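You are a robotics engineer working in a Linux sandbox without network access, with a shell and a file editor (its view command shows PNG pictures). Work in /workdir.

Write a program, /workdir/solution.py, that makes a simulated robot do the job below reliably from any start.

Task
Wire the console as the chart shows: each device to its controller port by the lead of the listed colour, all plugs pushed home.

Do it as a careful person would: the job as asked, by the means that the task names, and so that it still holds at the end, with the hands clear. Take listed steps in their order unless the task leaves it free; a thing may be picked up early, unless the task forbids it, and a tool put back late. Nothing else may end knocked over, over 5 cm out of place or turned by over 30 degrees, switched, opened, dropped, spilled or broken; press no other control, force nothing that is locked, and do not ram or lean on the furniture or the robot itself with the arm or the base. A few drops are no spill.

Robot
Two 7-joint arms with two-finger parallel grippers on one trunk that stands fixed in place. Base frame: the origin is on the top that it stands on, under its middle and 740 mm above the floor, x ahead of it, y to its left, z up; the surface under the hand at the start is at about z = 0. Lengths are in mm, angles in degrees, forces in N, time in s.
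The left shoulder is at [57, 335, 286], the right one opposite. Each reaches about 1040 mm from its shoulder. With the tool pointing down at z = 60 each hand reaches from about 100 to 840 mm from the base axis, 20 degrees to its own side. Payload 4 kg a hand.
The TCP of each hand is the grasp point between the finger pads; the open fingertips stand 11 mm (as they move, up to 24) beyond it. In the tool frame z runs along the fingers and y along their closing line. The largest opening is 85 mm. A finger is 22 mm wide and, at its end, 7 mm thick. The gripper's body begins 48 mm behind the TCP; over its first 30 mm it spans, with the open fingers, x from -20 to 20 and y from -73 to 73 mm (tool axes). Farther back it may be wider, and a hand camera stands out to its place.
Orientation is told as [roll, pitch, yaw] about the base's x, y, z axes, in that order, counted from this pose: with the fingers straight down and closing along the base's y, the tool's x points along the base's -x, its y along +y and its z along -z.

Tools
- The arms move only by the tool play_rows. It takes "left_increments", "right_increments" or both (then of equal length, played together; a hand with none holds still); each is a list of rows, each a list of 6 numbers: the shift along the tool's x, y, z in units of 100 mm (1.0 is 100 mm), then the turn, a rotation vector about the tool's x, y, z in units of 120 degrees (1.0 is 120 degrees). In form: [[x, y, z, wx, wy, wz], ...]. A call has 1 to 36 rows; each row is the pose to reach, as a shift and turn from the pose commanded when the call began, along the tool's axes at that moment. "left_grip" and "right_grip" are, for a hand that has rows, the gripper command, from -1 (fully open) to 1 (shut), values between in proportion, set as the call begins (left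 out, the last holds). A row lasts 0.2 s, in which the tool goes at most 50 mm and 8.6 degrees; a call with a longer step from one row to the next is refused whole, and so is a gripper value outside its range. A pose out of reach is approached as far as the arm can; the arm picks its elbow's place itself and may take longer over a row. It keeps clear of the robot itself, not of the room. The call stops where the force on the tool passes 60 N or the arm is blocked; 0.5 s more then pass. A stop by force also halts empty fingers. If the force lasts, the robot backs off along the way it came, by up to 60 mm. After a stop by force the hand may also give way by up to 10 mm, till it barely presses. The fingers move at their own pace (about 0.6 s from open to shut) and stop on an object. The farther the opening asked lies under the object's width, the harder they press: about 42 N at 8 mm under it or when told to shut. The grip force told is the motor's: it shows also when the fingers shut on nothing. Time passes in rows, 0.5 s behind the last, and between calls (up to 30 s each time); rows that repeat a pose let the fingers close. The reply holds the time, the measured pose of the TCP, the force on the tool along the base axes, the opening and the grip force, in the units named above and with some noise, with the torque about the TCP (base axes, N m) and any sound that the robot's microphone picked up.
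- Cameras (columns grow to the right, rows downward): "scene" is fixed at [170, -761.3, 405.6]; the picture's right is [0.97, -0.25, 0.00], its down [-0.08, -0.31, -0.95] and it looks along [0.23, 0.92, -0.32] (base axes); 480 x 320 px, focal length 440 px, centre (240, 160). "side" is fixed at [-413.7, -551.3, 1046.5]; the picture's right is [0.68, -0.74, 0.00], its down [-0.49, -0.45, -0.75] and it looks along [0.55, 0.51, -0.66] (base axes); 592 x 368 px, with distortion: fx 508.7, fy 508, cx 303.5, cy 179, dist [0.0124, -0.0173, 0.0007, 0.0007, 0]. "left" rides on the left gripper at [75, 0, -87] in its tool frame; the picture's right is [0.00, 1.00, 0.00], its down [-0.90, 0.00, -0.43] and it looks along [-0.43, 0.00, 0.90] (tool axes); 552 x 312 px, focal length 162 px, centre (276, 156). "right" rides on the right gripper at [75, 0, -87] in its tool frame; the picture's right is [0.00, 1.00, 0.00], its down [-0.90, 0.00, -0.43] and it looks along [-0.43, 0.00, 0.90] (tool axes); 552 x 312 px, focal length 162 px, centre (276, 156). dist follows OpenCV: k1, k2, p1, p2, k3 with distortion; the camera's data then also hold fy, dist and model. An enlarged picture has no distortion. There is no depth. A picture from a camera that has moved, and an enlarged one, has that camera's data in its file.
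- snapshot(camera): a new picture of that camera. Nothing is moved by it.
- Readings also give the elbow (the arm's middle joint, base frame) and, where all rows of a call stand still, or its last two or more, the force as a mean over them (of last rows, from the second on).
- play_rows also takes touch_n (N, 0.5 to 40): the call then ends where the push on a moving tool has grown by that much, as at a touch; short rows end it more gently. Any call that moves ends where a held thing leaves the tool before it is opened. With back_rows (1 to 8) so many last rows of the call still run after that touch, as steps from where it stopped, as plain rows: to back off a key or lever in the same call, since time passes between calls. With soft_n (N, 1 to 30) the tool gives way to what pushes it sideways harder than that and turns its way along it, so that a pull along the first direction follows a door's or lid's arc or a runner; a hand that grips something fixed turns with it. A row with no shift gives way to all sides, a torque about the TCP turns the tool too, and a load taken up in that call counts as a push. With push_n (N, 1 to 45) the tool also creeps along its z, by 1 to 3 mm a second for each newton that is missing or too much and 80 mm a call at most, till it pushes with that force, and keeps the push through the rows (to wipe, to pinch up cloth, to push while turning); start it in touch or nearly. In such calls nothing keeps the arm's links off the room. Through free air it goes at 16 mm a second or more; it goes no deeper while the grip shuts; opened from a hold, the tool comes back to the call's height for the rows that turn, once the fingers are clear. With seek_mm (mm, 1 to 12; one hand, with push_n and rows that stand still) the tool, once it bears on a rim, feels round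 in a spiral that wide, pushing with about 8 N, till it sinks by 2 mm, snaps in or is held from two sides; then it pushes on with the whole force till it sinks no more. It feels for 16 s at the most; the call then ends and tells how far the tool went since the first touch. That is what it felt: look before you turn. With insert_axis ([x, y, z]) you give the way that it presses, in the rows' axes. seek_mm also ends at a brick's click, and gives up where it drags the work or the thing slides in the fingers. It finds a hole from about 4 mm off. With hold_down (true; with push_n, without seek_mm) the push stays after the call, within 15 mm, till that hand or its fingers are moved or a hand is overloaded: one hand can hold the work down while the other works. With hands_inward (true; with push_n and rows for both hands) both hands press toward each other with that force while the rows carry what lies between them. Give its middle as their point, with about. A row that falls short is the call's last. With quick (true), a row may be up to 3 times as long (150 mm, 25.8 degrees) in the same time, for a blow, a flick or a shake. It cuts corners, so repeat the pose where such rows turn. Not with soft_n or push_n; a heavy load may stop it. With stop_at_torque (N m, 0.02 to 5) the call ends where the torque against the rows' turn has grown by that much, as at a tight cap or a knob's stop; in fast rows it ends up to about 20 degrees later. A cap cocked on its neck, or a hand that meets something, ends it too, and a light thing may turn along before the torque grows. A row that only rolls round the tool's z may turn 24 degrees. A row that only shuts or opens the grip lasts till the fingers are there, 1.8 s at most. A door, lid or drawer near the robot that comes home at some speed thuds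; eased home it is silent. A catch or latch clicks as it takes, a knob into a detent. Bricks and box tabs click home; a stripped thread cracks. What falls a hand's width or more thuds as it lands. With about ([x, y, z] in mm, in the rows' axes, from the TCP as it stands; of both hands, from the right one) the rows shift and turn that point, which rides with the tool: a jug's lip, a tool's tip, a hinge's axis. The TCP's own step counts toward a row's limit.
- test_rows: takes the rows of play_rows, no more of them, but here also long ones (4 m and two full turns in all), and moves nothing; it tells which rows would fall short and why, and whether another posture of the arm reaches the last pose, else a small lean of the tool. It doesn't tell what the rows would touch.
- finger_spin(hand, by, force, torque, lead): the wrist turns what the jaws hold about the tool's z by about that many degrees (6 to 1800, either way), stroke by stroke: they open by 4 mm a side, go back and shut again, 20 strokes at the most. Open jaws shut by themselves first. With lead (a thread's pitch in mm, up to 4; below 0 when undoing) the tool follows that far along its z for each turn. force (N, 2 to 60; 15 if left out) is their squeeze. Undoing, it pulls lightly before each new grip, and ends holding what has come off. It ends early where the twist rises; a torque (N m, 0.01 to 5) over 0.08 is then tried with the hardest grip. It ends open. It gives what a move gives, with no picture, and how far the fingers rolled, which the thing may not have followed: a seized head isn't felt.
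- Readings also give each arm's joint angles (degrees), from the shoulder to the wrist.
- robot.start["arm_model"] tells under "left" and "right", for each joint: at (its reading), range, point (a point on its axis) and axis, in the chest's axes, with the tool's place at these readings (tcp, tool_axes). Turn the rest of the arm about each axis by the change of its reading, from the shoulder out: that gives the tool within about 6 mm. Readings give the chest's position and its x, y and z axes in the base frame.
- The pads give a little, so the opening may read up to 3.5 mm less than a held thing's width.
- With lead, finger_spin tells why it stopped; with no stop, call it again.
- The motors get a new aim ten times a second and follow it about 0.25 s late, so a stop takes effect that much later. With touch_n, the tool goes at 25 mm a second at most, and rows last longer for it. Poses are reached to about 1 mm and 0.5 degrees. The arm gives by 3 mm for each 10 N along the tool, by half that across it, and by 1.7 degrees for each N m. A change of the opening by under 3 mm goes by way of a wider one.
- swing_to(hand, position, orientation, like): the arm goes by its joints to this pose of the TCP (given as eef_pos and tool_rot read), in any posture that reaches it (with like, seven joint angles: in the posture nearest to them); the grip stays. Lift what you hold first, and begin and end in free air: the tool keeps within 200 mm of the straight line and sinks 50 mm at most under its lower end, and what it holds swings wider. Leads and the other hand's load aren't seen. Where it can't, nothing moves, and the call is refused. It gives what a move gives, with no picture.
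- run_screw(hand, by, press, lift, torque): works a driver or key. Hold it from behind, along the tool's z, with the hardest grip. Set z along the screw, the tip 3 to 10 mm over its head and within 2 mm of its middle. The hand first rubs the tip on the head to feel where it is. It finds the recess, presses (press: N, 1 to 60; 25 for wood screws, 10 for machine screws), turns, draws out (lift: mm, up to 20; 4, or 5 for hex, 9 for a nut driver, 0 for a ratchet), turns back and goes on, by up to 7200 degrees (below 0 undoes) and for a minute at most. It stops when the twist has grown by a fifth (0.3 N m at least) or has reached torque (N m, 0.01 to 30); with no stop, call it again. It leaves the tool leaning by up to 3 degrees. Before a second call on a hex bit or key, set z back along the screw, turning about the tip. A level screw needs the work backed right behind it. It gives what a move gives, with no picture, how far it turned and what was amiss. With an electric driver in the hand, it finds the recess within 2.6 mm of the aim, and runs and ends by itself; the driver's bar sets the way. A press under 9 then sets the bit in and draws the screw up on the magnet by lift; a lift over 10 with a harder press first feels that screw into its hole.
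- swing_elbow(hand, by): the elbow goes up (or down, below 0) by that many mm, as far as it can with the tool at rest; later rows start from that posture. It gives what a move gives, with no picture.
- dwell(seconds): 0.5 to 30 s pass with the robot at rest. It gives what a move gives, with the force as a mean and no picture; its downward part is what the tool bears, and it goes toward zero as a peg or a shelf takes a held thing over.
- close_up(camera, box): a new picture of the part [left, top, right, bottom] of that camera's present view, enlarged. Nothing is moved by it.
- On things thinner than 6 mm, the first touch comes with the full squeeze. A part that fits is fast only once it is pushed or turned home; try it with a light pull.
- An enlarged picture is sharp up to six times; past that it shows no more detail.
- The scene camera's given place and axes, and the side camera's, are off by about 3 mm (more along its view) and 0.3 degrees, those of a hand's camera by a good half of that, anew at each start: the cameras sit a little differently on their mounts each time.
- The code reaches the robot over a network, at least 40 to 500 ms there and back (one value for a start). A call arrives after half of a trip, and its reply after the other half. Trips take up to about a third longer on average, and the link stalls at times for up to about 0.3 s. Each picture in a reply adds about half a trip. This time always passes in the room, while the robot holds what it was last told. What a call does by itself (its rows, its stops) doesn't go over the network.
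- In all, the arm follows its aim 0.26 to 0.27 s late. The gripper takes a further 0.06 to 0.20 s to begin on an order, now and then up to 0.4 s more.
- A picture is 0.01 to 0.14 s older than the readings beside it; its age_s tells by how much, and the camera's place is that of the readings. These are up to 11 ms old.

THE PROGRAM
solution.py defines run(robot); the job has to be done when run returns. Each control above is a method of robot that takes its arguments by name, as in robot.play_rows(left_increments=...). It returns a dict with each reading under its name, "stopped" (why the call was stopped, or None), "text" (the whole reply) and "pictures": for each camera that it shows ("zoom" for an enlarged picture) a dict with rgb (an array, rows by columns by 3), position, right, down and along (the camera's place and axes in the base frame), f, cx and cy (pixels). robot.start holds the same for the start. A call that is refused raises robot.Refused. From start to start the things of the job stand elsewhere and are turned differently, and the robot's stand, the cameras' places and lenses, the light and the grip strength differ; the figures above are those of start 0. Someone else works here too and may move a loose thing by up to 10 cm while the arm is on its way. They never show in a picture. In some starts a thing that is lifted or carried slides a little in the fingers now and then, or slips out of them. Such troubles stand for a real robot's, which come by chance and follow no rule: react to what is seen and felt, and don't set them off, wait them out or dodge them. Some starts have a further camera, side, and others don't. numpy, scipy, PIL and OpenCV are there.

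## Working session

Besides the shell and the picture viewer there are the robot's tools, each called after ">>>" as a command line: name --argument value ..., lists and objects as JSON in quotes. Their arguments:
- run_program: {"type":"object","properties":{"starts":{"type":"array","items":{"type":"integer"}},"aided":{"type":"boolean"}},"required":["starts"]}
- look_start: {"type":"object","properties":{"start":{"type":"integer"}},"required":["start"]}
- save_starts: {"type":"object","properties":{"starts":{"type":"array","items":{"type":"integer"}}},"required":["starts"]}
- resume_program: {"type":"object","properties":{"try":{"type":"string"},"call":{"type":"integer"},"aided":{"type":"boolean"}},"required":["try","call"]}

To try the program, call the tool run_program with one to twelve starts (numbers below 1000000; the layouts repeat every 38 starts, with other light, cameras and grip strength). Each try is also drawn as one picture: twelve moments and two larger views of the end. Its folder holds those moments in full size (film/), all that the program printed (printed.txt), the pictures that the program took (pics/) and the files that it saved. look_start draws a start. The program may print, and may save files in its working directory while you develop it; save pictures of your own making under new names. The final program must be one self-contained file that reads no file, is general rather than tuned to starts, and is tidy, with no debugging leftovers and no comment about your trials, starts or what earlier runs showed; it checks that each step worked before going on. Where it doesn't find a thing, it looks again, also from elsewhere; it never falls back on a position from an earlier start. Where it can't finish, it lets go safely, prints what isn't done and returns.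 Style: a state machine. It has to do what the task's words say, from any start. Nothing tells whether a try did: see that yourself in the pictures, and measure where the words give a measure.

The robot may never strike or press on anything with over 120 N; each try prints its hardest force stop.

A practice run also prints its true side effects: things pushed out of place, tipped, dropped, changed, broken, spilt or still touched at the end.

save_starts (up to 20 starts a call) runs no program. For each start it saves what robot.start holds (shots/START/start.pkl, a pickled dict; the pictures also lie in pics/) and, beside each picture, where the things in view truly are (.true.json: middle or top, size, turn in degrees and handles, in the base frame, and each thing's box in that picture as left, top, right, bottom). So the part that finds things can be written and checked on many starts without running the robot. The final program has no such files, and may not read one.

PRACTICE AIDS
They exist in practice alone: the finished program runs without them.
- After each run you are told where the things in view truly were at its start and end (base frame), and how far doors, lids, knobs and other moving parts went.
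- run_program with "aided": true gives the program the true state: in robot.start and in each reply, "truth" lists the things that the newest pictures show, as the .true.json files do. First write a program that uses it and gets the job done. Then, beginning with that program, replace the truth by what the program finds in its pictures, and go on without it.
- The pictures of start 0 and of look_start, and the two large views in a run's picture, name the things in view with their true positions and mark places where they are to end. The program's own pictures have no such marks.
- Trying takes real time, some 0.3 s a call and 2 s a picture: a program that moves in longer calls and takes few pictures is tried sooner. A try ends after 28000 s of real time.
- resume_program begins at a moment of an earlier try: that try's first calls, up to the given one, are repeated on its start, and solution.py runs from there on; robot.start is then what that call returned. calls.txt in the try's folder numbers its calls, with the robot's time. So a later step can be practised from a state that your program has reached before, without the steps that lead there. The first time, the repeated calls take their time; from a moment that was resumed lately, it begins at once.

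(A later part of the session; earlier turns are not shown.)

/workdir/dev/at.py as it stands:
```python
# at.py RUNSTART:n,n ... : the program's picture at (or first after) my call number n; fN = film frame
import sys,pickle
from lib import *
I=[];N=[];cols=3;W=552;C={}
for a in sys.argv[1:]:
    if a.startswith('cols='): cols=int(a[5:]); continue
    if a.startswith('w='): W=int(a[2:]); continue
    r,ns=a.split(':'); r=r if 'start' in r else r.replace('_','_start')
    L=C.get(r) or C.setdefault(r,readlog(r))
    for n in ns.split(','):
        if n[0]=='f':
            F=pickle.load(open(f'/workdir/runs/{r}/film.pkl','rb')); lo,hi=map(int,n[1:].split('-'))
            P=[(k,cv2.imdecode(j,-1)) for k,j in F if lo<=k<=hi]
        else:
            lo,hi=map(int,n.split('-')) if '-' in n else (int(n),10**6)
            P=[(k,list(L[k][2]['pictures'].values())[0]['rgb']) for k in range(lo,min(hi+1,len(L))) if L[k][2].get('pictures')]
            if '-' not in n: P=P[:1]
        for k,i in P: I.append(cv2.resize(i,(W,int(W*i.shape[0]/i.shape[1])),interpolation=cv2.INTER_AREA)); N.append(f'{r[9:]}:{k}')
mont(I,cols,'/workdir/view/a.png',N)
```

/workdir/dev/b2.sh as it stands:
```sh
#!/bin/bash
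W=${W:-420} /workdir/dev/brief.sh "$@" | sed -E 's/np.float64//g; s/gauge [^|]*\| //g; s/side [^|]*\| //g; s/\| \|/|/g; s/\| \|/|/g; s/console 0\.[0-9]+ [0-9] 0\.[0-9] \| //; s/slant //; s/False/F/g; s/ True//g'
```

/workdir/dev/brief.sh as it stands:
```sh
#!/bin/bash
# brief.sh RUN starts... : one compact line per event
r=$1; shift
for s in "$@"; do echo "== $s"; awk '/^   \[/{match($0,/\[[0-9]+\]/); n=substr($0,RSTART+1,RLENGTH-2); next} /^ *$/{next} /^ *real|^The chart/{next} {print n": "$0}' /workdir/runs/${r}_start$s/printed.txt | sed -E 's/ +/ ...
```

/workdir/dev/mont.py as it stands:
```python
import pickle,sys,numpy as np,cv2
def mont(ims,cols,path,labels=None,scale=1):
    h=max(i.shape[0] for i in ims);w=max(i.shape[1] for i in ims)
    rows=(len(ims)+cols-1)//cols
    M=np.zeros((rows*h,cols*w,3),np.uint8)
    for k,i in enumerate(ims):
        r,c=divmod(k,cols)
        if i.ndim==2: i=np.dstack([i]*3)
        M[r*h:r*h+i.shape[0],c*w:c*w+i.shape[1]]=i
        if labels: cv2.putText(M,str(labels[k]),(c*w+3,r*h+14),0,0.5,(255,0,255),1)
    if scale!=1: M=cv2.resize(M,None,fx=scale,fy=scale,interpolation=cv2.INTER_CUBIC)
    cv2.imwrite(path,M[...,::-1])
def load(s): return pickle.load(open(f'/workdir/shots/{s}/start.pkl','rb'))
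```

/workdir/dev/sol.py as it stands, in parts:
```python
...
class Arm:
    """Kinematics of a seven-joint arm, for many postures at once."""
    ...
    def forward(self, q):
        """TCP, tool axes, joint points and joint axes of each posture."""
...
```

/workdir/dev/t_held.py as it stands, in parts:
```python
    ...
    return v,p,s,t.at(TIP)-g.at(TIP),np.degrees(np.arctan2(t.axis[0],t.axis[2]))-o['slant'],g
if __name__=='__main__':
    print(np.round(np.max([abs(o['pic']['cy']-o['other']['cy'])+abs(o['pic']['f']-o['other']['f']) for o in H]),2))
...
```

```bash
cd /workdir/dev; W=330 ./b2.sh 015 12 2 4; W=330 ./b2.sh 015 5 | head -22
```

```text
== 12
| found [(-236 -15 6), (-241 19 6)]
27: T white at [-236 -15] 35 c126  | landing OUT 3 [340 60] 22 | feel 5.3 | depth 17.9 [1 -0.4] 3.9 | HOME OUT 3. | found [(387 75 33)]
62: T white at [387 75] 90 c39 F  | laying 1 [320 100] -18 507 | found [(337 104 11)]
77: T white at [337 104] 42 c195  | feel 1.3 [0.2 0.4] | depth 17.6 [-1.3 -0.5] 5.2 | HOME READY LAMP. | found [(-204 -83 4), (-202 -117 3)]
104: T red at [-204 -83] 35 c148  | landing BUZZER [380 40] 0 | feel 1.6 [-1.2 -0.4] | depth 14.4 [-0.1 -0.3] 0.6 | HOME BUZZER. | found [(404 71 -1)]
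145: T red at [404 71] 35 c161  | feel 2.1 [-1.4 0.2] | depth 17.5 [-0.4 0.2] 4.1 | HOME OUT 1. | found [(-253 -166 30), (-270 -136 29)]
176: T yellow at [-270 -136] 35 c158  | landing GUARD SWITCH [-280 -80] -151 | feel 2.1 [-0.9 0.6] | depth 17.2 [-0.5 -0.1] 2.4 | HOME GUARD SWITCH. | found [(-299 -61 -142)]
204: T yellow at [-299 -61] 35 c201  | feel 3.1 | depth 15.8 [0.5 0.3] 4.0 | HOME IN 4. | found [(-255 162 4), (-252 128 4)]
232: T blue at [-252 128] 50 c237  | landing IN 1 [-320 -200] -139 | feel 4.6 | depth 17.4 [-0.9 -0.8] 4.2 | HOME IN 1. | found [(-357 -132 -153)]
258: T blue at [-357 -132] 35 c289  | feel 1.1 [-0.7 0] | depth 15.4 [-1.3 0.1] 2.2 | HOME CUBE SENSOR. | found [(-228 91 12), (-221 57 12)]
308: T green at [-228 91] 35 c148  | landing START BUTTON [-340 -80] -151 | feel 1.1 [-1 -0.8] | depth 14.9 [2 -1.3] 1.1 F | ring {} | swept F | feel 1.7 [-0.7 0.2] | depth 16.2 [0.1 -1.1] 2.9 | HOME START BUTTON. | found [(-
354: T green at [-374 -127] 35 c279  | ring {} | swept F | ring {} | swept F | ring {} | feel 1.4 [-0.9 -0.3] | depth 16.2 [-1 0.5] 4.2 | HOME IN 2. | console 0.67 6 1.3 | heights [(1.0), (1.0), (-1.0), (-1.0), np.floa
411: The console is wired as the chart shows.
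== 2
| found [(-232 41 6), (-228 6 7)]
24: T white at [-228 6] 35 c124  | landing READY LAMP [300 -20] -14 | feel 1.9 [-0.1 -0.1] | depth 13.9 [1.6 -0.2] 4.0 | HOME READY LAMP. | found [(338 -2 -16)]
53: T white at [338 -2] 35 c177  | feel 1.4 [0.1 -0.3] | depth 13.6 [0.7 -0.2] 2.2 | HOME OUT 3. | found [(-263 -38 8), (-257 -73 8)]
81: T red at [-263 -38] 35 c124  | landing BUZZER [340 -80] -29 | ring {} | swept F | ring {} | feel 5.4 | depth 14.9 [-0 1.2] 2.8 | HOME BUZZER. | found [(275 -38 -2)]
116: T red at [275 -38] 50 c259  | gauge 0.46 [-7.1 0.2 -1.3] -8
128: !! 'gauge': the hand has no room at OUT 1. | laying 1 [400 120] 18 80 | found [(387 108 71)]
140: T red at [387 108] 35 c136  | feel 0.9 [0.7 -1.2] | depth 14.0 [1.8 -0.9] 2.5 | HOME OUT 1. | found [(-242 -149 19), (-255 -116 20)]
168: T yellow at [-255 -116] 35 c152  | landing GUARD SWITCH [-300 -20] -166 | feel 0.7 [0.4 0.9] | depth 14.7 [0.1 0.2] 4.1 | HOME GUARD SWITCH. | found [(-327 -18 -148)]
195: T yellow at [-327 -18] 35 c154  | feel 4.3 | depth 14.2 [0.9 0.3] 3.7 | HOME IN 4. | found [(-238 238 -9), (-245 204 -10)]
223: T blue at [-245 204] 50 c360  | landing CUBE SENSOR [-240 -20] -166 | ring {} | swept F | ring {} | feel 4.5 | depth 11.5 [-4 -0] 0.4 F | ring {} | swept F | ring {} | feel 0.6 [3.2 0.3] | depth 3.1 [8 5.1] 0.7 F | gauge
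276: !! 'gauge': the hand has no room at CUBE SENSOR. | laying 1 [400 240] 58 90 | found [(391 244 99)]
290: T blue at [391 244] 35 c493  | landing CUBE SENSOR [260 40] 0 | skipped [499 -265 490] | ring {} | swept F | ring {} | swept F | feel 0.9 [0.6 0.4] | depth 13.8 [1.3 -1.3] 4.0 | HOME CUBE SENSOR. | found [(229 50 43)]
332: T blue at [229 50] 90 c24 F  | laying 1 [280 140] 58 257 | found [(275 135 40)]
346: T blue at [275 135] 50 c215  | feel 1.2 [0.5 0.3] | depth 14.2 [1.1 -0.1] 4.0 | HOME IN 1. | found [(-238 107 10), (-233 76 13)]
374: T green at [-233 76] 35 c308  | landing START BUTTON [-360 -40] -161 | feel 5.4 | depth 15.1 [0.3 0.8] 2.0 | HOME START BUTTON. | found [(-390 -61 -151)]
399: T green at [-390 -61] 35 c209  | feel 5.7 | depth 15.0 [0.8 -0.4] 4.3 | HOME IN 2. | heights [(1.0), (3.0), (-1.0), (-1.0), (-2.0), (0.0), (-1.0), (0.0), np.floa
430: The console is wired as the chart shows.
== 4
| found [(-254 -10 4), (-257 25 3)]
26: T white at [-254 -10] 35 c142  | landing OUT 3 [320 -140] -24 | feel 6.0 | depth 14.6 [0.4 -0.1] 4.5 | HOME OUT 3. | found [(354 -141 -29)]
55: T white at [354 -141] 35 c141  | feel 0.8 [0.5 0.5] | depth 13.4 [-0.3 0.5] 2.8 | HOME READY LAMP. | found [(-282 -73 -5), (-284 -44 -4)]
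82: T red at [-284 -44] 35 c274  | landing BUZZER [320 -140] -43 | feel 0.3 [1.9 -0.2] | depth 13.6 [1.7 -2.3] 3.9 | HOME BUZZER. | found [(369 -108 -47)]
111: T red at [369 -108] 35 c111  | feel -0.5 [2.4 0.4] | depth 13.1 [-0.8 -1.9] 2.3 | HOME OUT 1. | found [(-285 -154 -25), (-271 -122 -20)]
139: T yellow at [-285 -154] 35 c392  | landing GUARD SWITCH [-300 -20] -166 | feel 0.9 [0.6 0.3] | depth 13.5 [0.2 0.5] 3.9 | HOME GUARD SWITCH. | found [(-317 23 154)]
172: T yellow at [-317 23] 90 c23 F  | laying 1 [-360 20] -170 236 | found [(-362 20 176)]
185: T yellow at [-362 20] 35 c161  | feel 0.6 [-0.1 0.4] | depth 14.0 [0.2 -0.7] 3.2 | HOME IN 4. | found [(-287 181 19), (-299 214 20)]
214: T blue at [-287 181] 35 c203  | landing IN 1 [-360 -120] -161 | feel 4.6 | depth 13.8 [1.3 -0.1] 3.9 | HOME IN 1. | found [(-418 -173 -156)]
239: T blue at [-418 -173] 110 c76 F  | laying 1 [-400 20] -170 314 | found [(-407 24 159)]
252: T blue at [-407 24] 90 c21 F  | laying 2 [-420 -60] -150 294 | found [(-426 -55 -172)]
265: T blue at [-426 -55] 35 c256  | swept F | swept F | feel -0.2 [1.8 -1.9] | depth 6.1 [3.5 -0.8] 0.0 F | gauge 0.35 [11.1 0 -15.5] 38
303: !! 'gauge': the hand has no room at CUBE SENSOR. | laying 3 [-320 -240] -110 146 | found [(-313 -238 -62)]
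314: T blue at [-313 -238] 30 c174  | ring {} | swept F | feel -0.5 [2.9 -0.3] | depth 13.2 [2.7 -1.2] 3.0 | HOME CUBE SENSOR. | found [(-271 65 -4), (-268 99 -4)]
352: T green at [-271 65] 35 c155  | landing START BUTTON [-320 -120] -141 | ring {} | swept F | ring {} | swept F | ring {} | feel 2.9 [-2.3 -0.2] | depth 11.6 [1.5 0.8] 3.1 | HOME START BUTTON. | found [(-332 -105 -130)]
394: T green at [-332 -105] 35 c245  | feel 1.0 [0.7 0.8] | depth 13.6 [0.8 0.6] 3.9 | HOME IN 2. | heights [(2.0), (2.0), (-2.0), (0.0), (-2.0), (2.0), (-1.0), (-2.0), (-1.0),
427: The console is wired as the chart shows.
== 5
| found [(-248 43 -6), (-244 77 -7)]
27: T white at [-248 43] 35 c141  | landing READY LAMP [220 -180] -54 | feel 5.2 | depth 19.1 [0.7 0.5] 6.8 | HOME READY LAMP. | found [(169 -173 -97)]
58: T white at [169 -173] 50 c275  | feel 0.1 [2.2 0.1] | depth 6.1 [5.7 1] 1.7 F | gauge 0.34 [5.4 0.3 -15.6] 26
83: !! 'gauge': the hand has no room at OUT 3. | laying 1 [340 20] 5 110 | found [(335 17 13)]
98: T white at [335 17] 35 c147  | feel 0.9 [-0.5 -0.6] | depth 17.8 [0.1 -0.7] 7.1 | HOME OUT 3. | console 0.74 3 1.1 | found [(-325 -3 -13), (-318 31 -13)]
128: T red at [-318 31] 35 c143  | landing BUZZER [200 -200] -72 | gauge 0.29 [6.3 -1.2 -6.7] 19
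143: !! 'gauge': the hand has no room at BUZZER. | laying 1 [400 -120] 5 112 | found [(397 -119 -19)]
166: T red at [397 -119] 35 c145  | landing BUZZER [140 -200] -86 | skipped [261 -329 490] | skipped [261 -329 440] | skipped [341 -329 440] | ring {} | swept F | ring {} | feel 1.3 [-0.1 0.3] | depth 4.1 [-5.1 -1.1] 1.2 F | gauge 0.4 [-4.3 -
220: T red at [158 -129] 110 c58 F  | laying 1 [180 -260] -95 302 | found [(177 -253 -88)]
233: T red at [177 -253] 42 c126  | feel 1.2 [-1.9 -0.5] | depth 17.0 [-2.6 -0.4] 5.5 | HOME OUT 1. | found [(-277 -100 -18), (-265 -67 -19)]
264: T yellow at [-277 -100] 35 c165  | landing GUARD SWITCH [-320 -20] -167 | feel 0.5 [1 0.3] | depth 17.0 [-0.3 0.4] 3.5 | HOME GUARD SWITCH. | found [(-325 -7 167)]
293: T yellow at [-325 -7] 35 c150  | feel 0.0 [0.2 0.4] | depth 16.7 [-0.1 0.6] 8.8 | HOME IN 4. | found [(-261 242 15), (-269 276 16)]
324: T blue at [-261 242] 35 c344  | landing IN 1 [-380 -0] 171
336: !! 'carry': there is no free way for the arm. | laying 1 [-360 -120] -95 161 | found [(-356 -120 -116)]
356: T blue at [-356 -120] 35 c162  | landing CUBE SENSOR [-260 20] -176
371: !! 'carry': there is no free way for the arm. | laying 1 [400 -120] 5 129 | found [(395 -119 -23)]
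399: T blue at [395 -119] 35 c315  | landing IN 1 [-360 60] 156 | skipped [260 -327 490] | skipped [260 -327 440] | skipped [340 -327 440] | ring {} | swept F | feel 0.1 [2.4 -0.8] | depth 16.1 [2.4 -1] 5.8 | HOME IN 1. | found [(-330 -4 151)]
464: T blue at [-330 -4] 110 c82 F  | laying 1 [-440 -20] -155 308 | found [(-436 -19 171)]
477: T blue at [-436 -19] 110 c63 F  | laying 2 [-420 60] -155 334 | found [(-416 59 158)]
490: T blue at [-416 59] 90 c22 F  | laying 3 [-300 200] 25 510 | found [(-316 175 37)]
507: T blue at [-316 175] 35 c232  | console 0.51 43 48.0 | ring {} | swept F | ring {} | swept F | ring {} | feel 0.7 [0.4 0.2] | depth 14.6 [0.4 -0.4] 8.7 F | swept F | feel 4.9 | depth
```

```bash
cd /workdir/dev; grep -n "heights" ../runs/015_start*/printed.txt | sed 's/np.float64//g' | cut -c1-200; awk '/\[262\]/,/\[278\]/' ../runs/015_start22/printed.txt | sed -E 's/stops so far.*N//; s/ q \[[^]]*\]//' | cut -c1-200; cat src/c_view.py | sed -n 60,110p; python at.py 015_22:264-278,430-438 cols=3
```

```text
../runs/015_start0/printed.txt:785:   heights [(2.0), (2.0), (0.0), (-1.0), (-1.0), (-1.0), (0.0), (1.0), (0.0), (-1.0)]
../runs/015_start12/printed.txt:538:   heights [(1.0), (1.0), (-1.0), (-1.0), (-1.0), (-1.0), (-1.0), (-2.0), (-1.0), (0.0)]
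../runs/015_start2/printed.txt:583:   heights [(1.0), (3.0), (-1.0), (-1.0), (-2.0), (0.0), (-1.0), (0.0), (-2.0), (0.0)]
../runs/015_start22/printed.txt:583:   heights [(1.0), (0.0), (-1.0), (1.0), (0.0), (1.0), (-2.0), (-1.0), (-1.0), (-1.0)]
../runs/015_start4/printed.txt:573:   heights [(2.0), (2.0), (-2.0), (0.0), (-2.0), (2.0), (-1.0), (-2.0), (-1.0), (-1.0)]
../runs/015_start6/printed.txt:748:   heights [(2.0), (3.0), (0.0), (-1.0), (2.0), (-1.0), (-1.0), (1.0), (1.0), (-1.0)]
   [262] close_up
   [263] t=617.6 (2) play_ l [308.6, 126.3, 144.7] F [0.8, 0.6, -1.0] w 13.0
   [264] close_up
   gauge 0.4 [-0.7 -0.4  0.2] -1
   [265] t=619.9 (3) play_ l [308.9, 126.8, 125.0] F [0.1, 0.1, -0.8] w 13.0
   [266] t=621.8 (4) play_ l [308.7, 126.1, 95.4] F [0.4, 0.5, -0.5] w 13.0
   [267] close_up
   ring [-0.3 -0. ]
   [268] t=623.1 (2) play_ l [308.5, 126.0, 92.7] F [0.2, 0.0, -0.6] w 13.0
   [269] t=624.7 (3) play_ l [309.3, 126.5, 88.0] F [0.3, 1.0, 1.1] w 13.0 stopped in row 5 (left hand): the force on the tool changed by as much as was asked; the commanded pose now lies on the row's
   feel 1.2 [ 0.6 -0. ] 
   [270] t=625.9 (2) play_ l [308.6, 124.8, 93.3] F [-0.3, -0.1, -0.2] w 13.0
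   [271] t=632.2 (16) play_ l [308.8, 127.4, 76.2] F [0.3, -0.1, 3.5] w 13.0 the left tool went since the first touch: [1.0, 1.9, -12.2] heard: snap stopped in row 2 (left hand): it sank and bears aga
   depth 12.0 [-0.8  1. ] 2.7 True
The yellow plug is home in GUARD SWITCH.
   [272] t=633.5 (2) play_ l [308.7, 127.5, 75.2] F [0.0, 0.7, -0.2] w 22.4
   [273] t=634.7 (2) play_ l [285.7, 106.1, 107.8] F [-0.1, -0.6, 0.7] w 22.4
   [274] t=636.0 (1) play_ l [286.5, 105.5, 178.2] F [-0.5, -0.3, 0.2] w 22.4
   [275] t=642.0 (5) swing l [296.6, 40.1, 333.1] F [0.4, 0.1, 0.0] w 22.4
   [276] close_up
   [277] close_up
   console 0.68 3 0.3
   [278] t=646.4 (3) swing l [224.3, 392.6, 282.8] F [-0.2, 0.1, 0.7] w 22.4

    def sees(self, points):
        return self.holds(self.project(points)) & in_clear_view((points - self.position) @ self.axes)

    def sample(self, image, points):
        return lookup(image, self.project(points))


def lookup(image, pixels):
    """The image's values between its pixels."""
    flat = np.clip(pixels, -1e4, 1e4).reshape(-1, 2).astype(np.float32)
    padded = np.pad(flat, ((0, -len(flat) % 1024), (0, 0))).reshape(-1, 1024, 2)
    values = cv2.remap(image, padded, None, cv2.INTER_LINEAR, borderMode=cv2.BORDER_REPLICATE)
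    return values.reshape(-1, *image.shape[2:])[:len(flat)].reshape(*pixels.shape[:-1], *image.shape[2:])


class Eye:
    """The camera on a hand."""

    def __init__(self, robot, hand):
        self.robot, self.hand = robot, hand
        self.lens = robot.start["pictures"][hand.side]
        self.mount = np.zeros(6)
        self.white = np.full(3, 200.0)

    def shoot(self, points):
        """A picture from where the hand is, enlarged as far as it still takes in the points."""
        position, axes = self.hand.pose
        local = (np.asarray(points, float) - position - axes @ CAMERA_AT) @ axes @ CAMERA_AXES
        size = np.array(self.lens["rgb"].shape[1::-1], float)
        pixels = [self.lens["cx"], self.lens["cy"]] + self.lens["f"] * local[:, :2] / np.maximum(local[:, 2:], 1.0)
        low, high = np.clip(pixels.min(0) - 3, 0, size), np.clip(pixels.max(0) + 3, 0, size)
        share = max(((high - low) / size).max(), 1 / 6)
        if share > 0.9:
            picture = self.robot.snapshot(camera=self.hand.side)["pictures"][self.hand.side]
        else:
            half = share * size / 2
            middle = np.clip((low + high) / 2, half, size - half)
            box = np.clip([middle - half, middle + half], 0, size).ravel().tolist()
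            picture = self.robot.close_up(camera=self.hand.side, box=box)["pictures"]["zoom"]
        return View(picture, self.mount, self.white)

    def look(self, places, points, across=None):
        """A picture of the points from the first of the places that the camera can be brought to."""
        for place in places:
            try:
                self.hand.travel(self.hand.stances_to_look(place, points, across)[:6])
            except Setback:
                continue
            return self.shoot(points)
        raise Setback("the camera can't be brought to look there")
```

View /workdir/view/a.png

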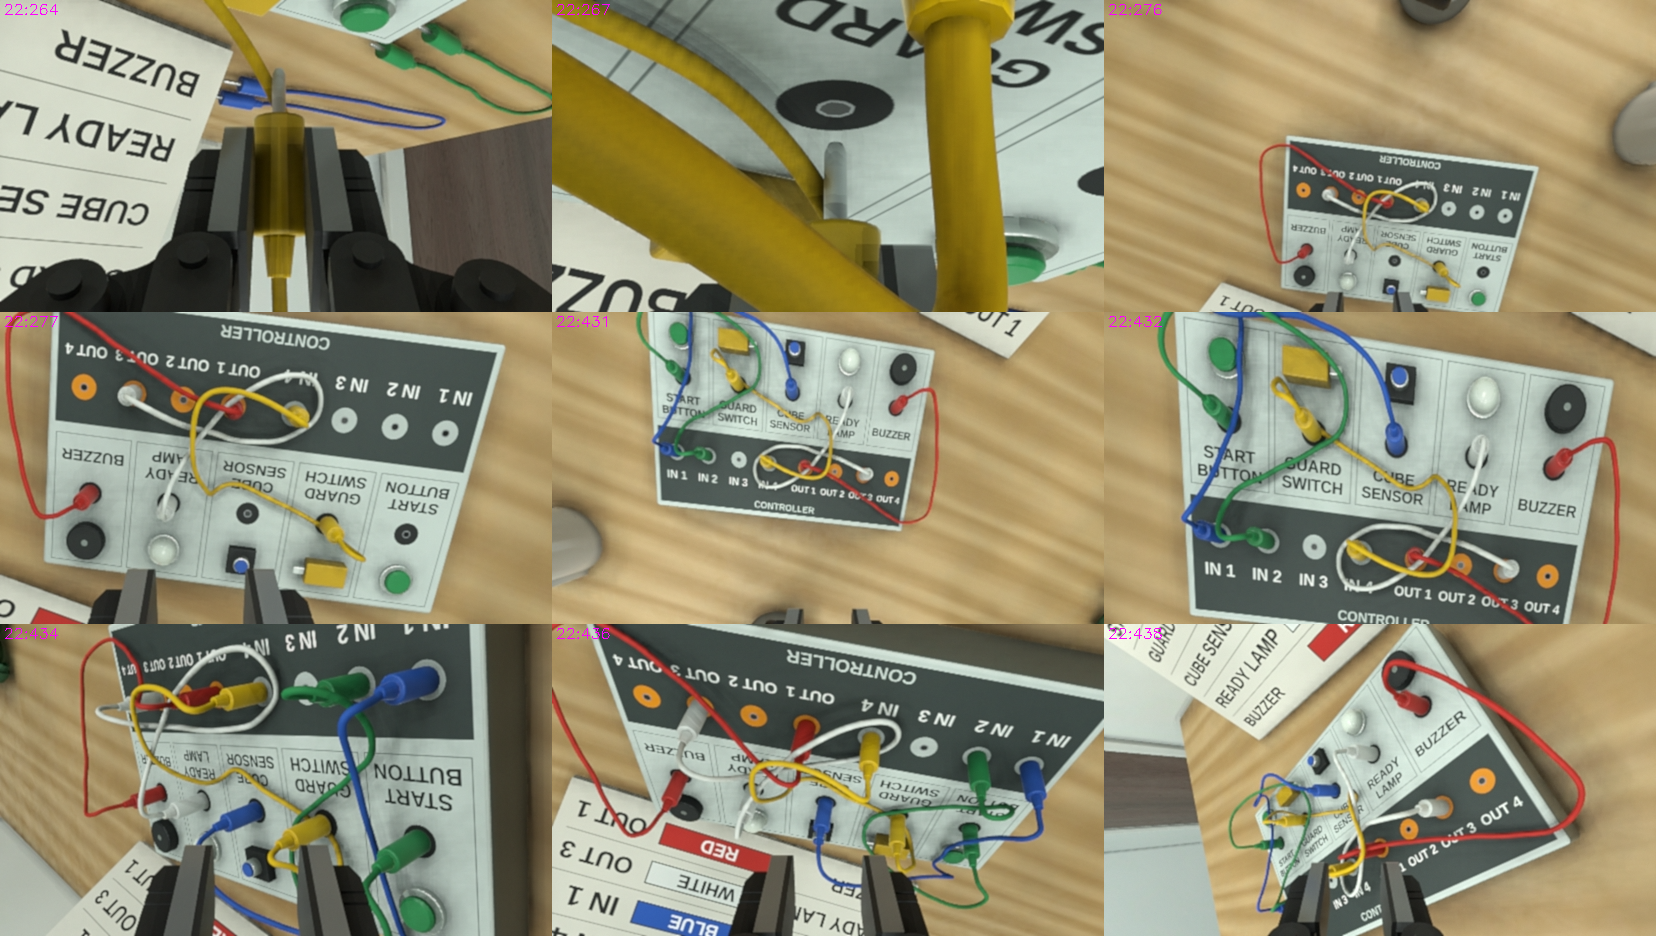

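```bash
cd /workdir/dev; cat > pushes.py <<'E'
# pushes.py RUN : list all pushes with context
import re,sys,glob
def pushes(run):
    out=[]
    for d in sorted(glob.glob(f'/workdir/runs/{run}_start*')):
        n=0; cur={}; last_pic=None
        for l in open(d+'/printed.txt'):
            l=l.replace('np.float64','')
            m=re.match(r'\s+\[(\d+)\] (\S+)',l)
            if m:
                n=int(m[1])
                if m[2] in('close_up','snapshot'): last_pic=n
                continue
            l=l.strip()
            if l.startswith('Taking'): cur=dict(colour=l.split()[1],take=l,first=False)
            if l.startswith('landing'): cur['first']=True; cur['landing']=l
            if l.startswith('side'): cur['side']=int(l.split()[1])
            if l.startswith('gauge'): cur['gauge']=l; cur['gpic']=last_pic
            if l.startswith('ring '): cur['aim']=last_pic; cur['ring']=l
            if l.startswith('feel'): cur['feel']=l
            if l.startswith('depth'): out.append(dict(cur,run=d.split('/')[-1],n=n,depth=float(l.split()[1]),ok=l.endswith('True'),line=l))
            if 'is home in' in l: out[-1]['socket']=l.split('home in ')[1][:-1]
    return out
if __name__=='__main__':
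    for p in pushes(sys.argv[1]):
        if not p['ok'] or len(sys.argv)>2: print(p['run'][9:],p['n'],p['colour'],'1st' if p['first'] else '2nd','side',p['side'],'aim',p['aim'],p['ring'],'|',p['gauge'],'|',p['feel'],'|',p['line'])
E
python pushes.py 015
```

```text
0 214 yellow 2nd side 180 aim 210 ring [0.3 0.8] | gauge 0.47 [-1.1  1.2  2.8] -4 | feel 0.7 [1.2 0.1] | depth 2.7 [ 1.2 -1.3] 0.9 False
0 234 yellow 2nd side -180 aim 230 ring [-0.1  0.8] | gauge 0.43 [ 3.2  0.  -5.5] 14 | feel -0.0 [11.3 -0.5] | depth 0.7 [ 9.9 -0.7] 0.9 False
0 441 blue 2nd side -165 aim 437 ring [0.5 0.6] | gauge 0.36 [ 3.1  0.4 -1. ] 5 | feel 0.7 [ 1.  -0.1] | depth 11.4 [ 2.5 -1. ] 3.2 False
0 466 blue 2nd side -165 aim 462 ring {} | gauge 0.42 [ 0.7  0.8 -1.9] 2 | feel 0.5 [ 1.8 -0.4] | depth 10.1 [ 3.5 -1. ] 2.0 False
0 570 green 2nd side 180 aim 566 ring [0.1 0.9] | gauge 0.39 [ 0.8  1.  -1. ] 4 | feel 1.6 [-0.6 -0.2] | depth 11.8 [ 0.6 -0.5] 2.8 False
12 328 green 1st side 90 aim 324 ring [-0.3  0.5] | gauge 0.43 [0.1 0.8 0.3] 0 | feel 1.1 [-1.  -0.8] | depth 14.9 [ 2.  -1.3] 1.1 False
2 251 blue 1st side 0 aim 248 ring {} | gauge 0.46 [ 0.4  1.4 -1.7] 1 | feel 4.5 | depth 11.5 [-4. -0.] 0.4 False
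2 270 blue 1st side 0 aim 266 ring {} | gauge 0.46 [ 0.4  0.4 -2.5] 5 | feel 0.6 [3.2 0.3] | depth 3.1 [8.  5.1] 0.7 False
4 297 blue 2nd side -165 aim 293 ring [-0.1  0.4] | gauge 0.3 [-0.5  1.3  1.2] -2 | feel -0.2 [ 1.8 -1.9] | depth 6.1 [ 3.5 -0.8] 0.0 False
5 77 white 2nd side -75 aim 73 ring [-1.2 -0.3] | gauge 0.34 [-2.1  0.8  1. ] -1 | feel 0.1 [2.2 0.1] | depth 6.1 [5.7 1. ] 1.7 False
5 194 red 1st side 180 aim 190 ring {} | gauge 0.31 [ 3.8 -1.4 -1.2] 11 | feel 1.3 [-0.1  0.3] | depth 4.1 [-5.1 -1.1] 1.2 False
5 549 blue 2nd side -75 aim 545 ring {} | gauge 0.4 [2.4 0.9 0.7] 3 | feel 0.7 [0.4 0.2] | depth 14.6 [ 0.4 -0.4] 8.7 False
5 568 blue 2nd side -60 aim 565 ring [-1.   1.5] | gauge 0.41 [ 1.4  0.5 -6.3] 8 | feel 4.9 | depth 11.6 [ 2.3 -1.1] 8.5 False
5 587 blue 2nd side -60 aim 583 ring [-1.6  1.4] | gauge 0.46 [ 1.1 -0.7 -2.8] 7 | feel 3.0 [-8.3  0.7] | depth 11.7 [ 0.5 -1.6] 3.5 False
5 632 blue 2nd side -165 aim 628 ring {} | gauge 0.26 [  2.8  -0.6 -15.5] 32 | feel 1.2 [ 0.5 -0.5] | depth -0.7 [-7.   7.3] 2.4 False
5 744 green 1st side 180 aim 740 ring [-0.6 -3.4] | gauge 0.39 [-0.3 -1.4  3.4] 0 | feel 0.5 [ 2.4 -0.2] | depth 16.8 [ 9.1 -0.9] 9.0 False
5 762 green 1st side 180 aim 759 ring [-0.7 -3.5] | gauge 0.28 [-7.3  0.4 -7.4] 2 | feel 4.7 | depth 8.0 [-1.9  2.2] 3.9 False
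5 781 green 1st side 180 aim 777 ring [-0.7 -3.6] | gauge 0.39 [ 0.7 -1.  -0.2] -2 | feel 0.9 [ 0.6 -0. ] | depth 9.3 [3.2 0.9] 3.9 False
6 145 red 2nd side 150 aim 141 ring [-1.2 -0.7] | gauge 0.38 [-0.1  0.3  3.5] 0 | feel 0.7 [ 0.5 -0.7] | depth 5.6 [3.9 2.3] 2.4 False
6 164 red 2nd side 150 aim 160 ring [-0.9 -0.4] | gauge 0.41 [-6.1 -0.5 -0.6] -8 | feel 0.4 [ 0.7 -0.2] | depth 4.6 [5.4 4.1] 2.4 False
6 371 blue 2nd side 135 aim 367 ring [-1.  -0.5] | gauge 0.42 [-0.  -0.4  0.1] 0 | feel 0.7 [0.7 0.4] | depth 5.2 [-1.2  4.2] 0.4 False
6 390 blue 2nd side 135 aim 386 ring [-0.8 -0.9] | gauge 0.45 [-1.   0.2 -4.8] 8 | feel 0.5 [2.6 0.8] | depth 11.6 [-1.6  1.5] 2.1 False
6 409 blue 2nd side 135 aim 405 ring [-1.5 -0.4] | gauge 0.47 [-1.  -0.5 -0.5] 0 | feel 0.6 [ 0.8 -0.2] | depth 10.5 [-1.2 -0.4] 2.5 False
6 476 green 1st side -15 aim 472 ring [-0.9  0.6] | gauge 0.42 [-0.7 -0.3  4.3] 1 | feel 0.5 [ 2.3 -0.3] | depth 4.1 [ 5.  -2.6] 0.6 False
```

```bash
cd /workdir/dev; python at.py 015_0:210,215,437,442,566,571 015_12:324,329 015_2:248,252 015_4:293,298 015_5:73,78,190,195 015_6:141,146,367,372,386,391,472,477 cols=4 w=420
```

```text
(no output)
```

View /workdir/view/a.png

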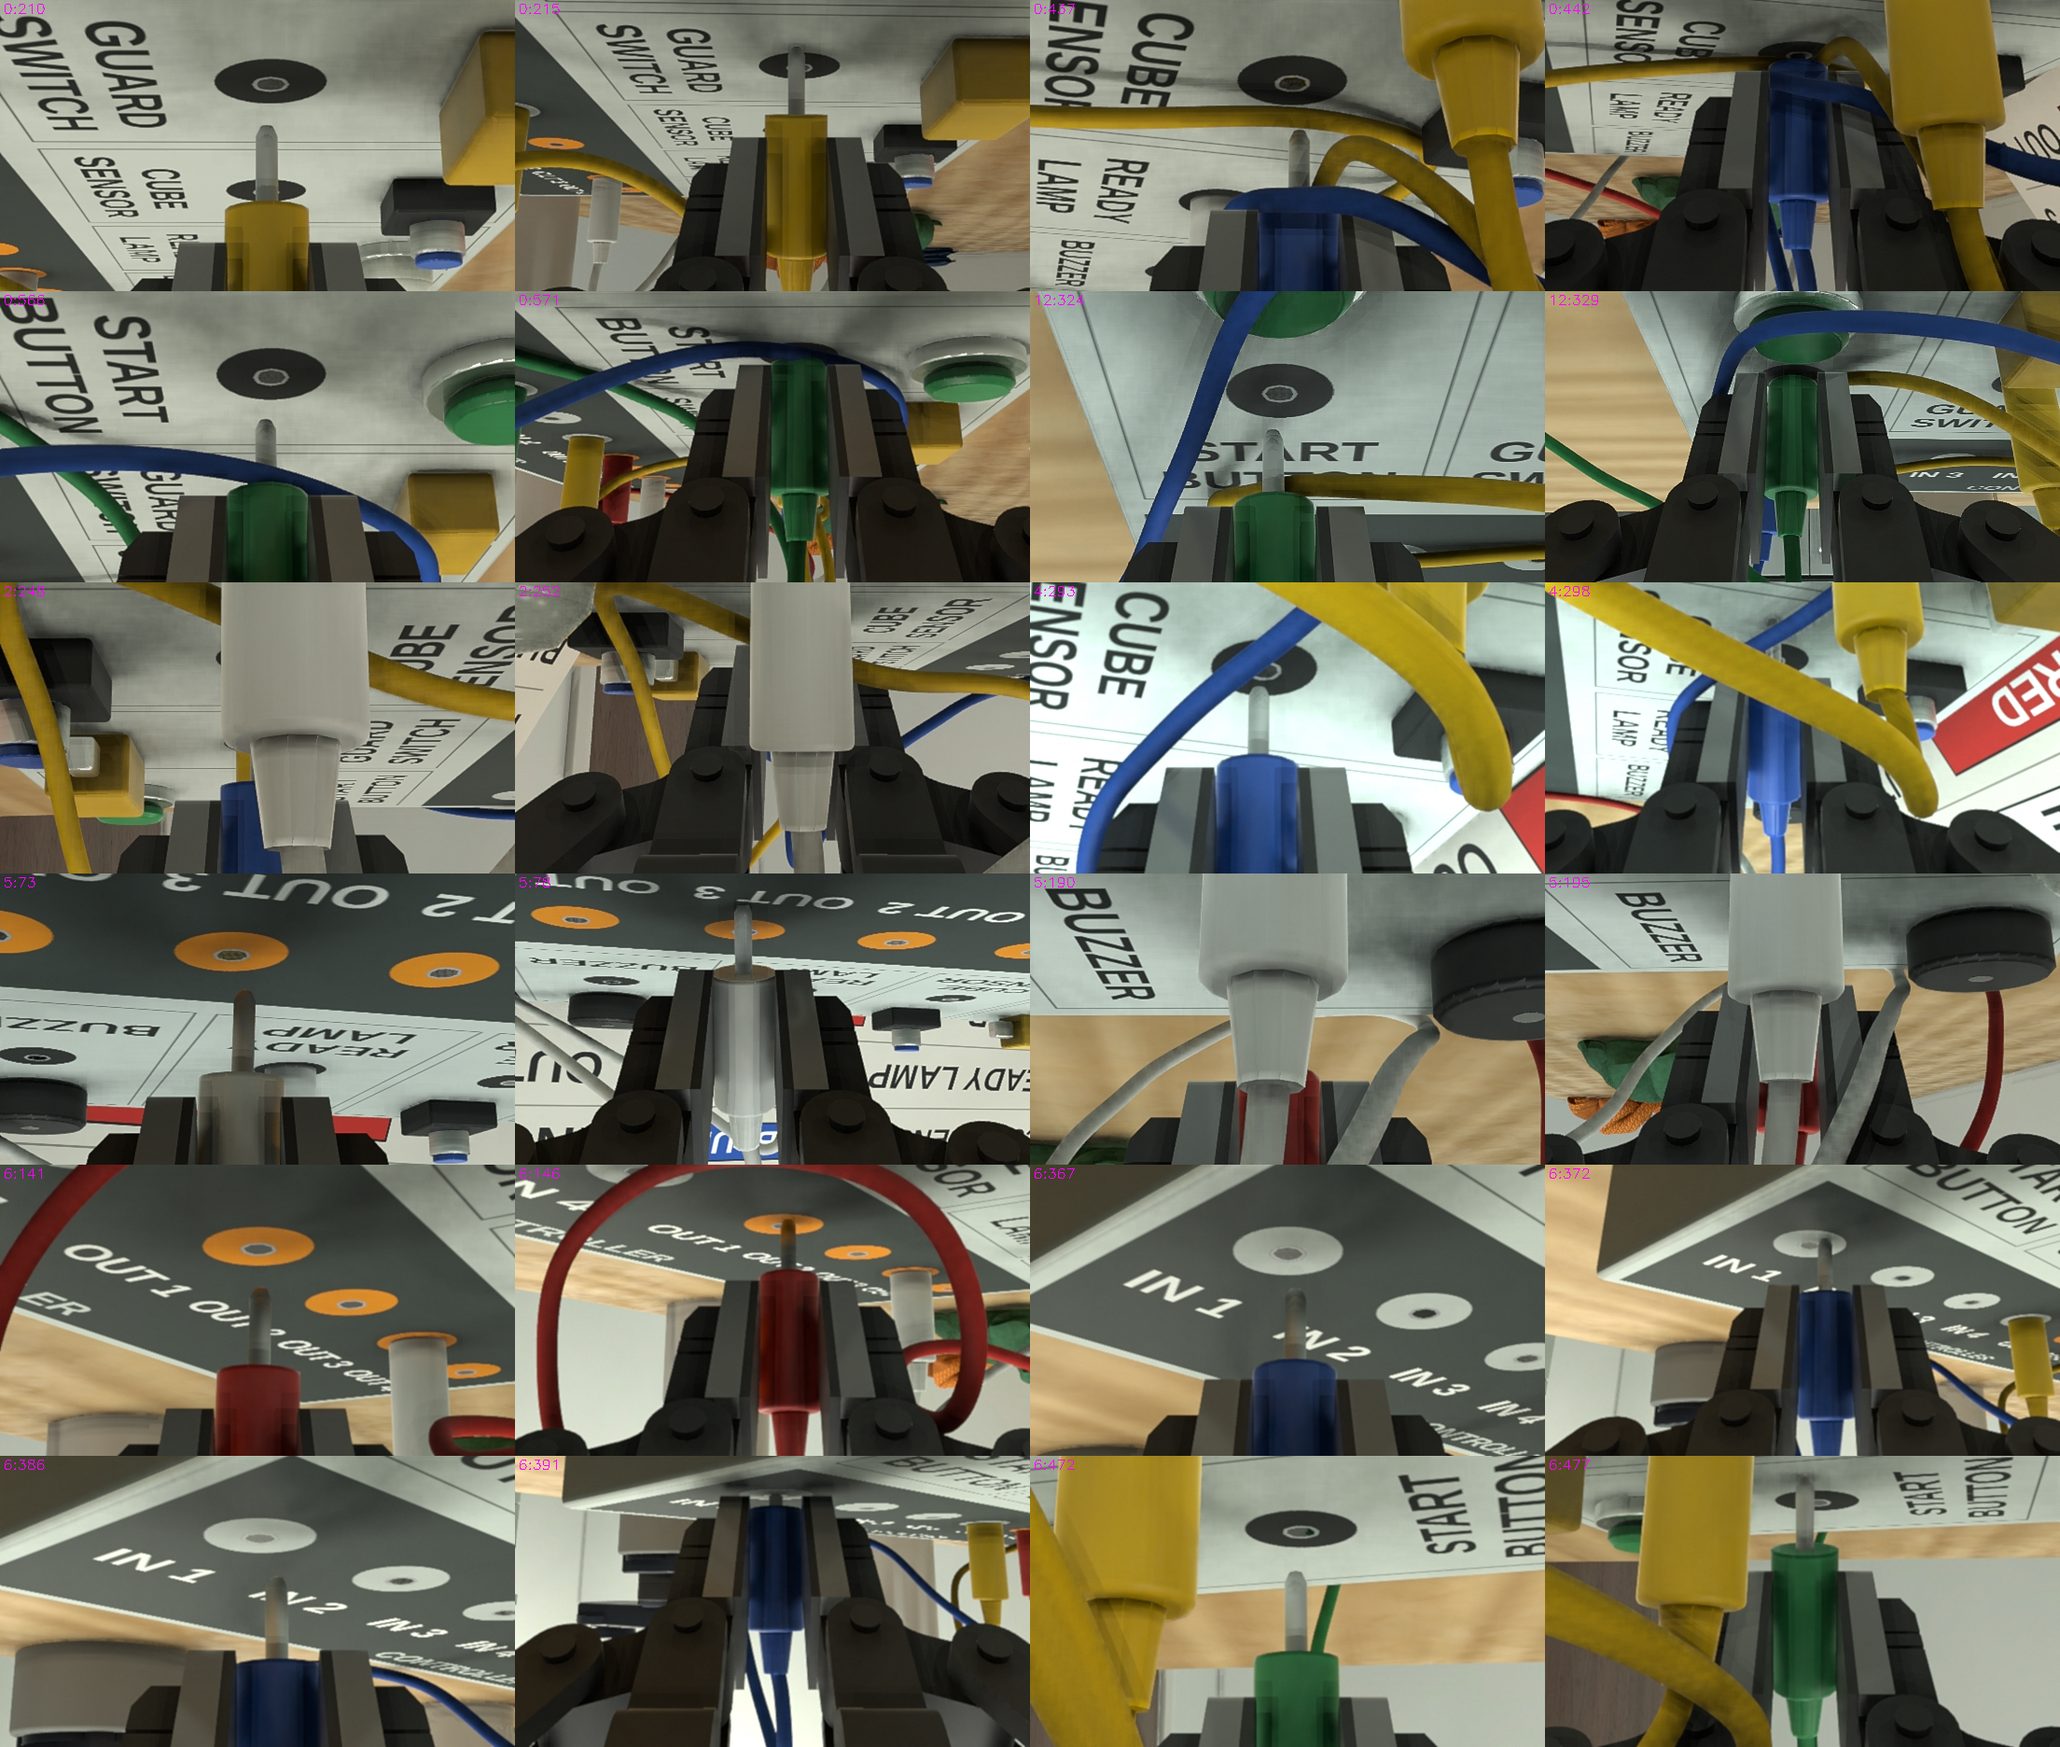

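```bash
cd /workdir/dev; f(){ awk "/\[$2\]/,/\[$3\]/" ../runs/015_start$1/printed.txt | sed -E 's/stops so far.*N//' | cut -c1-170; echo; }; f 5 329 337; f 5 361 372; f 6 205 212; grep -n "Setback" ../runs/015_start8/printed.txt | head -5; cat t_ref.py; cat lib.py | tail -40
```

```text
   [329] t=739.2 (2) play_ l [554.5, 359.1, 99.3] F [0.4, -0.1, 0.4] w 12.8 q [-27, 52, 10, 98, 115, -72, -30]
   landing IN 1 [-380.   -0.] 171
   [330] swing_to REFUSED it found no way there; nothing moved
   [331] swing_to REFUSED it found no way there; nothing moved
   [332] t=747.2 (5) swing l [545.3, 351.6, 265.1] F [0.0, -0.6, -0.2] w 12.8 q [-21, 14, 8, 123, 101, -44, 9]
   [333] swing_to REFUSED it found no way there; nothing moved
   [334] t=753.2 (10) swing l [511.1, 375.1, 521.7] F [0.4, 0.7, 0.0] w 12.8 q [-16, 0, 4, 77, 158, -77, 40]
   [335] t=756.3 (6) swing l [263.2, 461.9, 521.1] F [-0.6, 0.6, -0.6] w 12.8 q [-59, -24, 8, 94, 152, -94, 60]
   [336] t=759.3 (6) swing l [263.3, 462.0, 366.5] F [0.0, 0.8, 0.4] w 12.8 q [-57, -26, 11, 123, 152, -70, 74]
Setback in 'carry': there is no free way for the arm.
   [337] swing_to REFUSED it found no way there; nothing moved

   [361] t=829.2 (2) play_ l [205.5, 393.7, 98.8] F [-0.2, 0.6, -0.2] w 13.0 q [48, 72, 73, 121, 154, -77, 70]
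   landing CUBE SENSOR [-260.   20.] -176
   [362] t=835.9 (7) swing l [196.7, 401.7, 264.8] F [0.1, 0.3, 0.5] w 13.0 q [24, 30, 82, 116, 168, -97, 68]
   [363] t=838.5 (4) swing l [187.7, 409.9, 369.9] F [1.3, -0.7, -0.4] w 13.0 q [8, -2, 69, 108, 166, -108, 74]
   [364] t=840.6 (3) swing l [178.4, 416.8, 475.6] F [0.5, 0.4, -1.1] w 13.0 q [6, -28, 52, 96, 164, -108, 72]
   [365] t=842.1 (2) swing l [169.8, 424.4, 521.3] F [0.6, -0.2, -0.9] w 13.0 q [-2, -32, 40, 89, 166, -109, 73]
   [366] t=845.7 (5) swing l [289.8, 359.2, 521.7] F [-0.4, 0.1, -0.5] w 13.0 q [-36, -26, 6, 95, 153, -94, 56]
   [367] t=849.1 (6) swing l [298.3, 374.2, 366.4] F [1.0, 0.9, 0.9] w 13.0 q [-29, -18, 18, 119, 151, -78, 92]
   [368] t=853.6 (6) swing l [327.0, 266.3, 281.8] F [0.1, -0.1, -1.6] w 13.0 q [-7, -12, 4, 127, 154, -57, 67]
   [369] t=855.6 (3) swing l [340.8, 203.0, 242.5] F [0.5, 0.3, -1.0] w 13.0 q [16, -8, 16, 136, 141, -40, 63]
   [370] t=857.5 (3) swing l [354.4, 139.2, 203.5] F [0.6, 0.1, -0.9] w 13.0 q [39, 2, 26, 136, 132, -31, 60]
   [371] swing_to REFUSED it found no way there; nothing moved
Setback in 'carry': there is no free way for the arm.
   [372] t=865.9 (11) swing l [384.6, 131.9, 410.7] F [-0.8, 0.1, -0.3] w 13.0 q [34, -26, 18, 137, 113, -21, 42]

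   [205] close_up
   near 1.0 [-0.6 -0.1] 1.0
   [206] t=512.6 (2) play_ l [470.8, -217.5, 41.6] F [0.3, -0.3, -0.8] w 26.4 q [81, 79, 22, 40, 33, 77, -114]
   [207] t=514.9 (2) play_ l [469.4, -217.8, 23.7] F [-0.6, -0.2, -0.1] w 26.4 q [81, 81, 22, 39, 33, 77, -114]
   [208] t=516.4 (2) play_ l [469.4, -217.8, 24.1] F [-0.1, -0.8, -0.2] w 12.9 q [81, 81, 22, 39, 33, 77, -114]
   [209] t=517.8 (2) play_ l [469.6, -216.4, 98.0] F [0.3, 0.5, -0.1] w 12.9 q [81, 74, 22, 42, 34, 79, -110]
Setback in 'carry': there is no free way for the arm.
   [210] swing_to REFUSED it found no way there; nothing moved
Setback in 'lay_down': there is no free way for the arm.
   [211] t=541.5 (8) play_ l [468.7, -215.9, 29.6] F [0.0, -0.4, 0.0] w 12.9 q [81, 80, 22, 41, 33, 76, -114]
   [212] t=542.7 (2) play_ l [468.6, -215.8, 29.5] F [0.2, -0.1, -0.2] w 26.9 q [81, 80, 22, 41, 33, 76, -114]

152:Setback in 'approach': there is no free way for the arm.
235:Setback in 'approach': there is no free way for the arm.
316:Setback in 'approach': there is no free way for the arm.
410:Setback in 'approach': there is no free way for the arm.
414:Setback in 'approach': there is no free way for the arm.
import pickle,sys,numpy as np
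np.set_printoptions(precision=0,suppress=True,linewidth=200)
for s in sys.argv[1:]:
    L=pickle.load(open(f'/workdir/runs/{s}/log.pkl','rb')); q=None;last=-9;n=0
    for i,(name,kw,o,t) in enumerate(L):
        if 'refused' in o:
            n=n+1 if i-last==1 else 0; last=i
            if n<2: print(s[9:],i,np.array(p),'->',np.array(kw['position']),np.array(q),'->',np.array(kw['like']),o['refused'][:40])
        elif 'left_joint angles' in o: q=o['left_joint angles'];p=o['left_eef_pos']
print(L[0][2]['arm_model']['left']['range'])
    return out
def truth(L,word):
    for n,kw,o,t in L:
        for x in o.get('truth',[]):
            if word in x['name']: return x
def u8(a): return np.clip(a,0,255).astype(np.uint8)
GATHER=[f'009_start{s}' for s in (1,3,4,6,7,9,11,13,15,18)]
def prep(r):
    L=readlog(r); V=views(L)
    c,s=find_console(V[0],[330,90]); c,_=fit_console(V[:1],c)
    c,m=fit_console(V[2:5],c,True)
    w=panel_colour(V[2],c)
    for v in V: v.remount(m); v.white=w
    return L,V,c,m
def cached():
    import os
    if not os.path.exists('/tmp/g.pkl'): pickle.dump([prep(r) for r in GATHER],open('/tmp/g.pkl','wb'))
    return pickle.load(open('/tmp/g.pkl','rb'))
def mkroom(c,ch):
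    room=Room(); room.console=c; room.chart=ch; room.wall=Place(*ch.to_base([0,228,0])[:2],ch.yaw)
    room.posts+=[(np.array([57,335,0.]),np.array([57,335,286.]),50)]
    return room
def draw(im,v,p,col=(255,0,255)):
    a,b,c=v.project(p.at(np.array([TAIL,FACE,TIP])))
    cv2.line(im,tuple(np.int32(a*16)),tuple(np.int32(b*16)),col,1,16,4); cv2.circle(im,tuple(np.int32(c*16)),32,col,1,16,4)
def true_plugs(T,col):
    P=[np.array(t['centre']) for t in T if t['name']==col+' plug']
    K=[t for t in T if t['name']==col+' lead']
    out=[]
    for p in P:
        k=np.array(K[0]['corners']) if K else np.array([p+[1,0,0]]); k=k[np.argmin(np.linalg.norm(k-p,axis=1))]; a=p-k; a[2]=0; out.append(Plug(p,unit(a)))
    return out
def revive(j,L):
    """new-code objects from a replayed job"""
    room=Room(); room.__dict__.update(j.room.__dict__)
    for k in('console','chart','wall'): p=getattr(j.room,k); setattr(room,k,Place(p.x,p.y,p.yaw))
    room.lying=[Plug(p.middle,p.axis) for p in j.room.lying]
    class R: start=L[0][2]
    h=Hand(R,'left',room); h.reply=j.hand.reply; t=Table(); t.shares=j.table.shares
    return room,h,Planner(room,t,h)
```

```bash
cd /workdir/dev; head -20 lib.py; cat > swings.py <<'E'
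import pickle,glob,numpy as np
from lib import *
out=[]
for d in sorted(glob.glob('/workdir/runs/01[135]_start*')):
    try: L=pickle.load(open(d+'/log.pkl','rb'))
    except Exception: continue
    arm=Arm(L[0][2],'left'); q=None
    for i,(name,kw,o,t) in enumerate(L):
        if name=='swing_to' and kw['hand']=='left':
            like=np.array(kw['like']); tcp,tool=[x[0] for x in arm.forward(like)[:2]]
            out.append(dict(run=d.split('/')[-1],i=i,q0=q,like=like,res=None if 'refused' in o else np.array(o['left_joint angles']),msg=o.get('refused'),w=w,t=t,dt=None if 'refused' in o else o['time_s']-t0))
        if 'left_joint angles' in o: q=np.array(o['left_joint angles']); w=o['left_grip_width']; t0=o['time_s']
pickle.dump((out,L[0][2]),open('/tmp/swings.pkl','wb'))
from collections import Counter
print(len(out),Counter(s['msg'] for s in out))
dev=np.array([np.abs(s['res']-s['like']).max() for s in out if s['res'] is not None])
print(np.percentile(dev,[50,75,90,95,99,100]),(dev>10).mean())
print(L[0][2]['arm_model']['left']['range'])
E
python swings.py
```

```text
import pickle,sys,glob,time,json
import numpy as np, cv2
from sol import *
from mont import mont, load
np.set_printoptions(precision=2,suppress=True,linewidth=200)
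def readlog(run):
    L=pickle.load(open(glob.glob(f'/workdir/runs/{run}')[0]+'/log.pkl','rb'))
    for n,kw,o,t in L:
        for p in o.get('pictures',{}).values(): p['rgb']=cv2.imdecode(p['rgb'],-1)
    return L
def views(L,mount=np.zeros(6),white=np.full(3,200.)):
    out=[]
    for i,(n,kw,o,t) in enumerate(L):
        if n in('close_up','snapshot'):
            v=View(o['pictures']['zoom' if n=='close_up' else 'left'],mount,white); v.n=i; v.truth=o.get('truth',[]); v.reply=o; out.append(v)
    return out
def truth(L,word):
    for n,kw,o,t in L:
        for x in o.get('truth',[]):
            if word in x['name']: return x
3187 Counter({None: 2798, 'it found no way there; nothing moved': 389})
[ 1.26  2.27  3.83  5.35 11.72 66.54] 0.012866333095067906
[[-175.0, 175.0], [-126.0, 126.0], [-175.0, 175.0], [2.0, 145.0], [-175.0, 175.0], [-117.0, 117.0], [-175.0, 175.0]]
```

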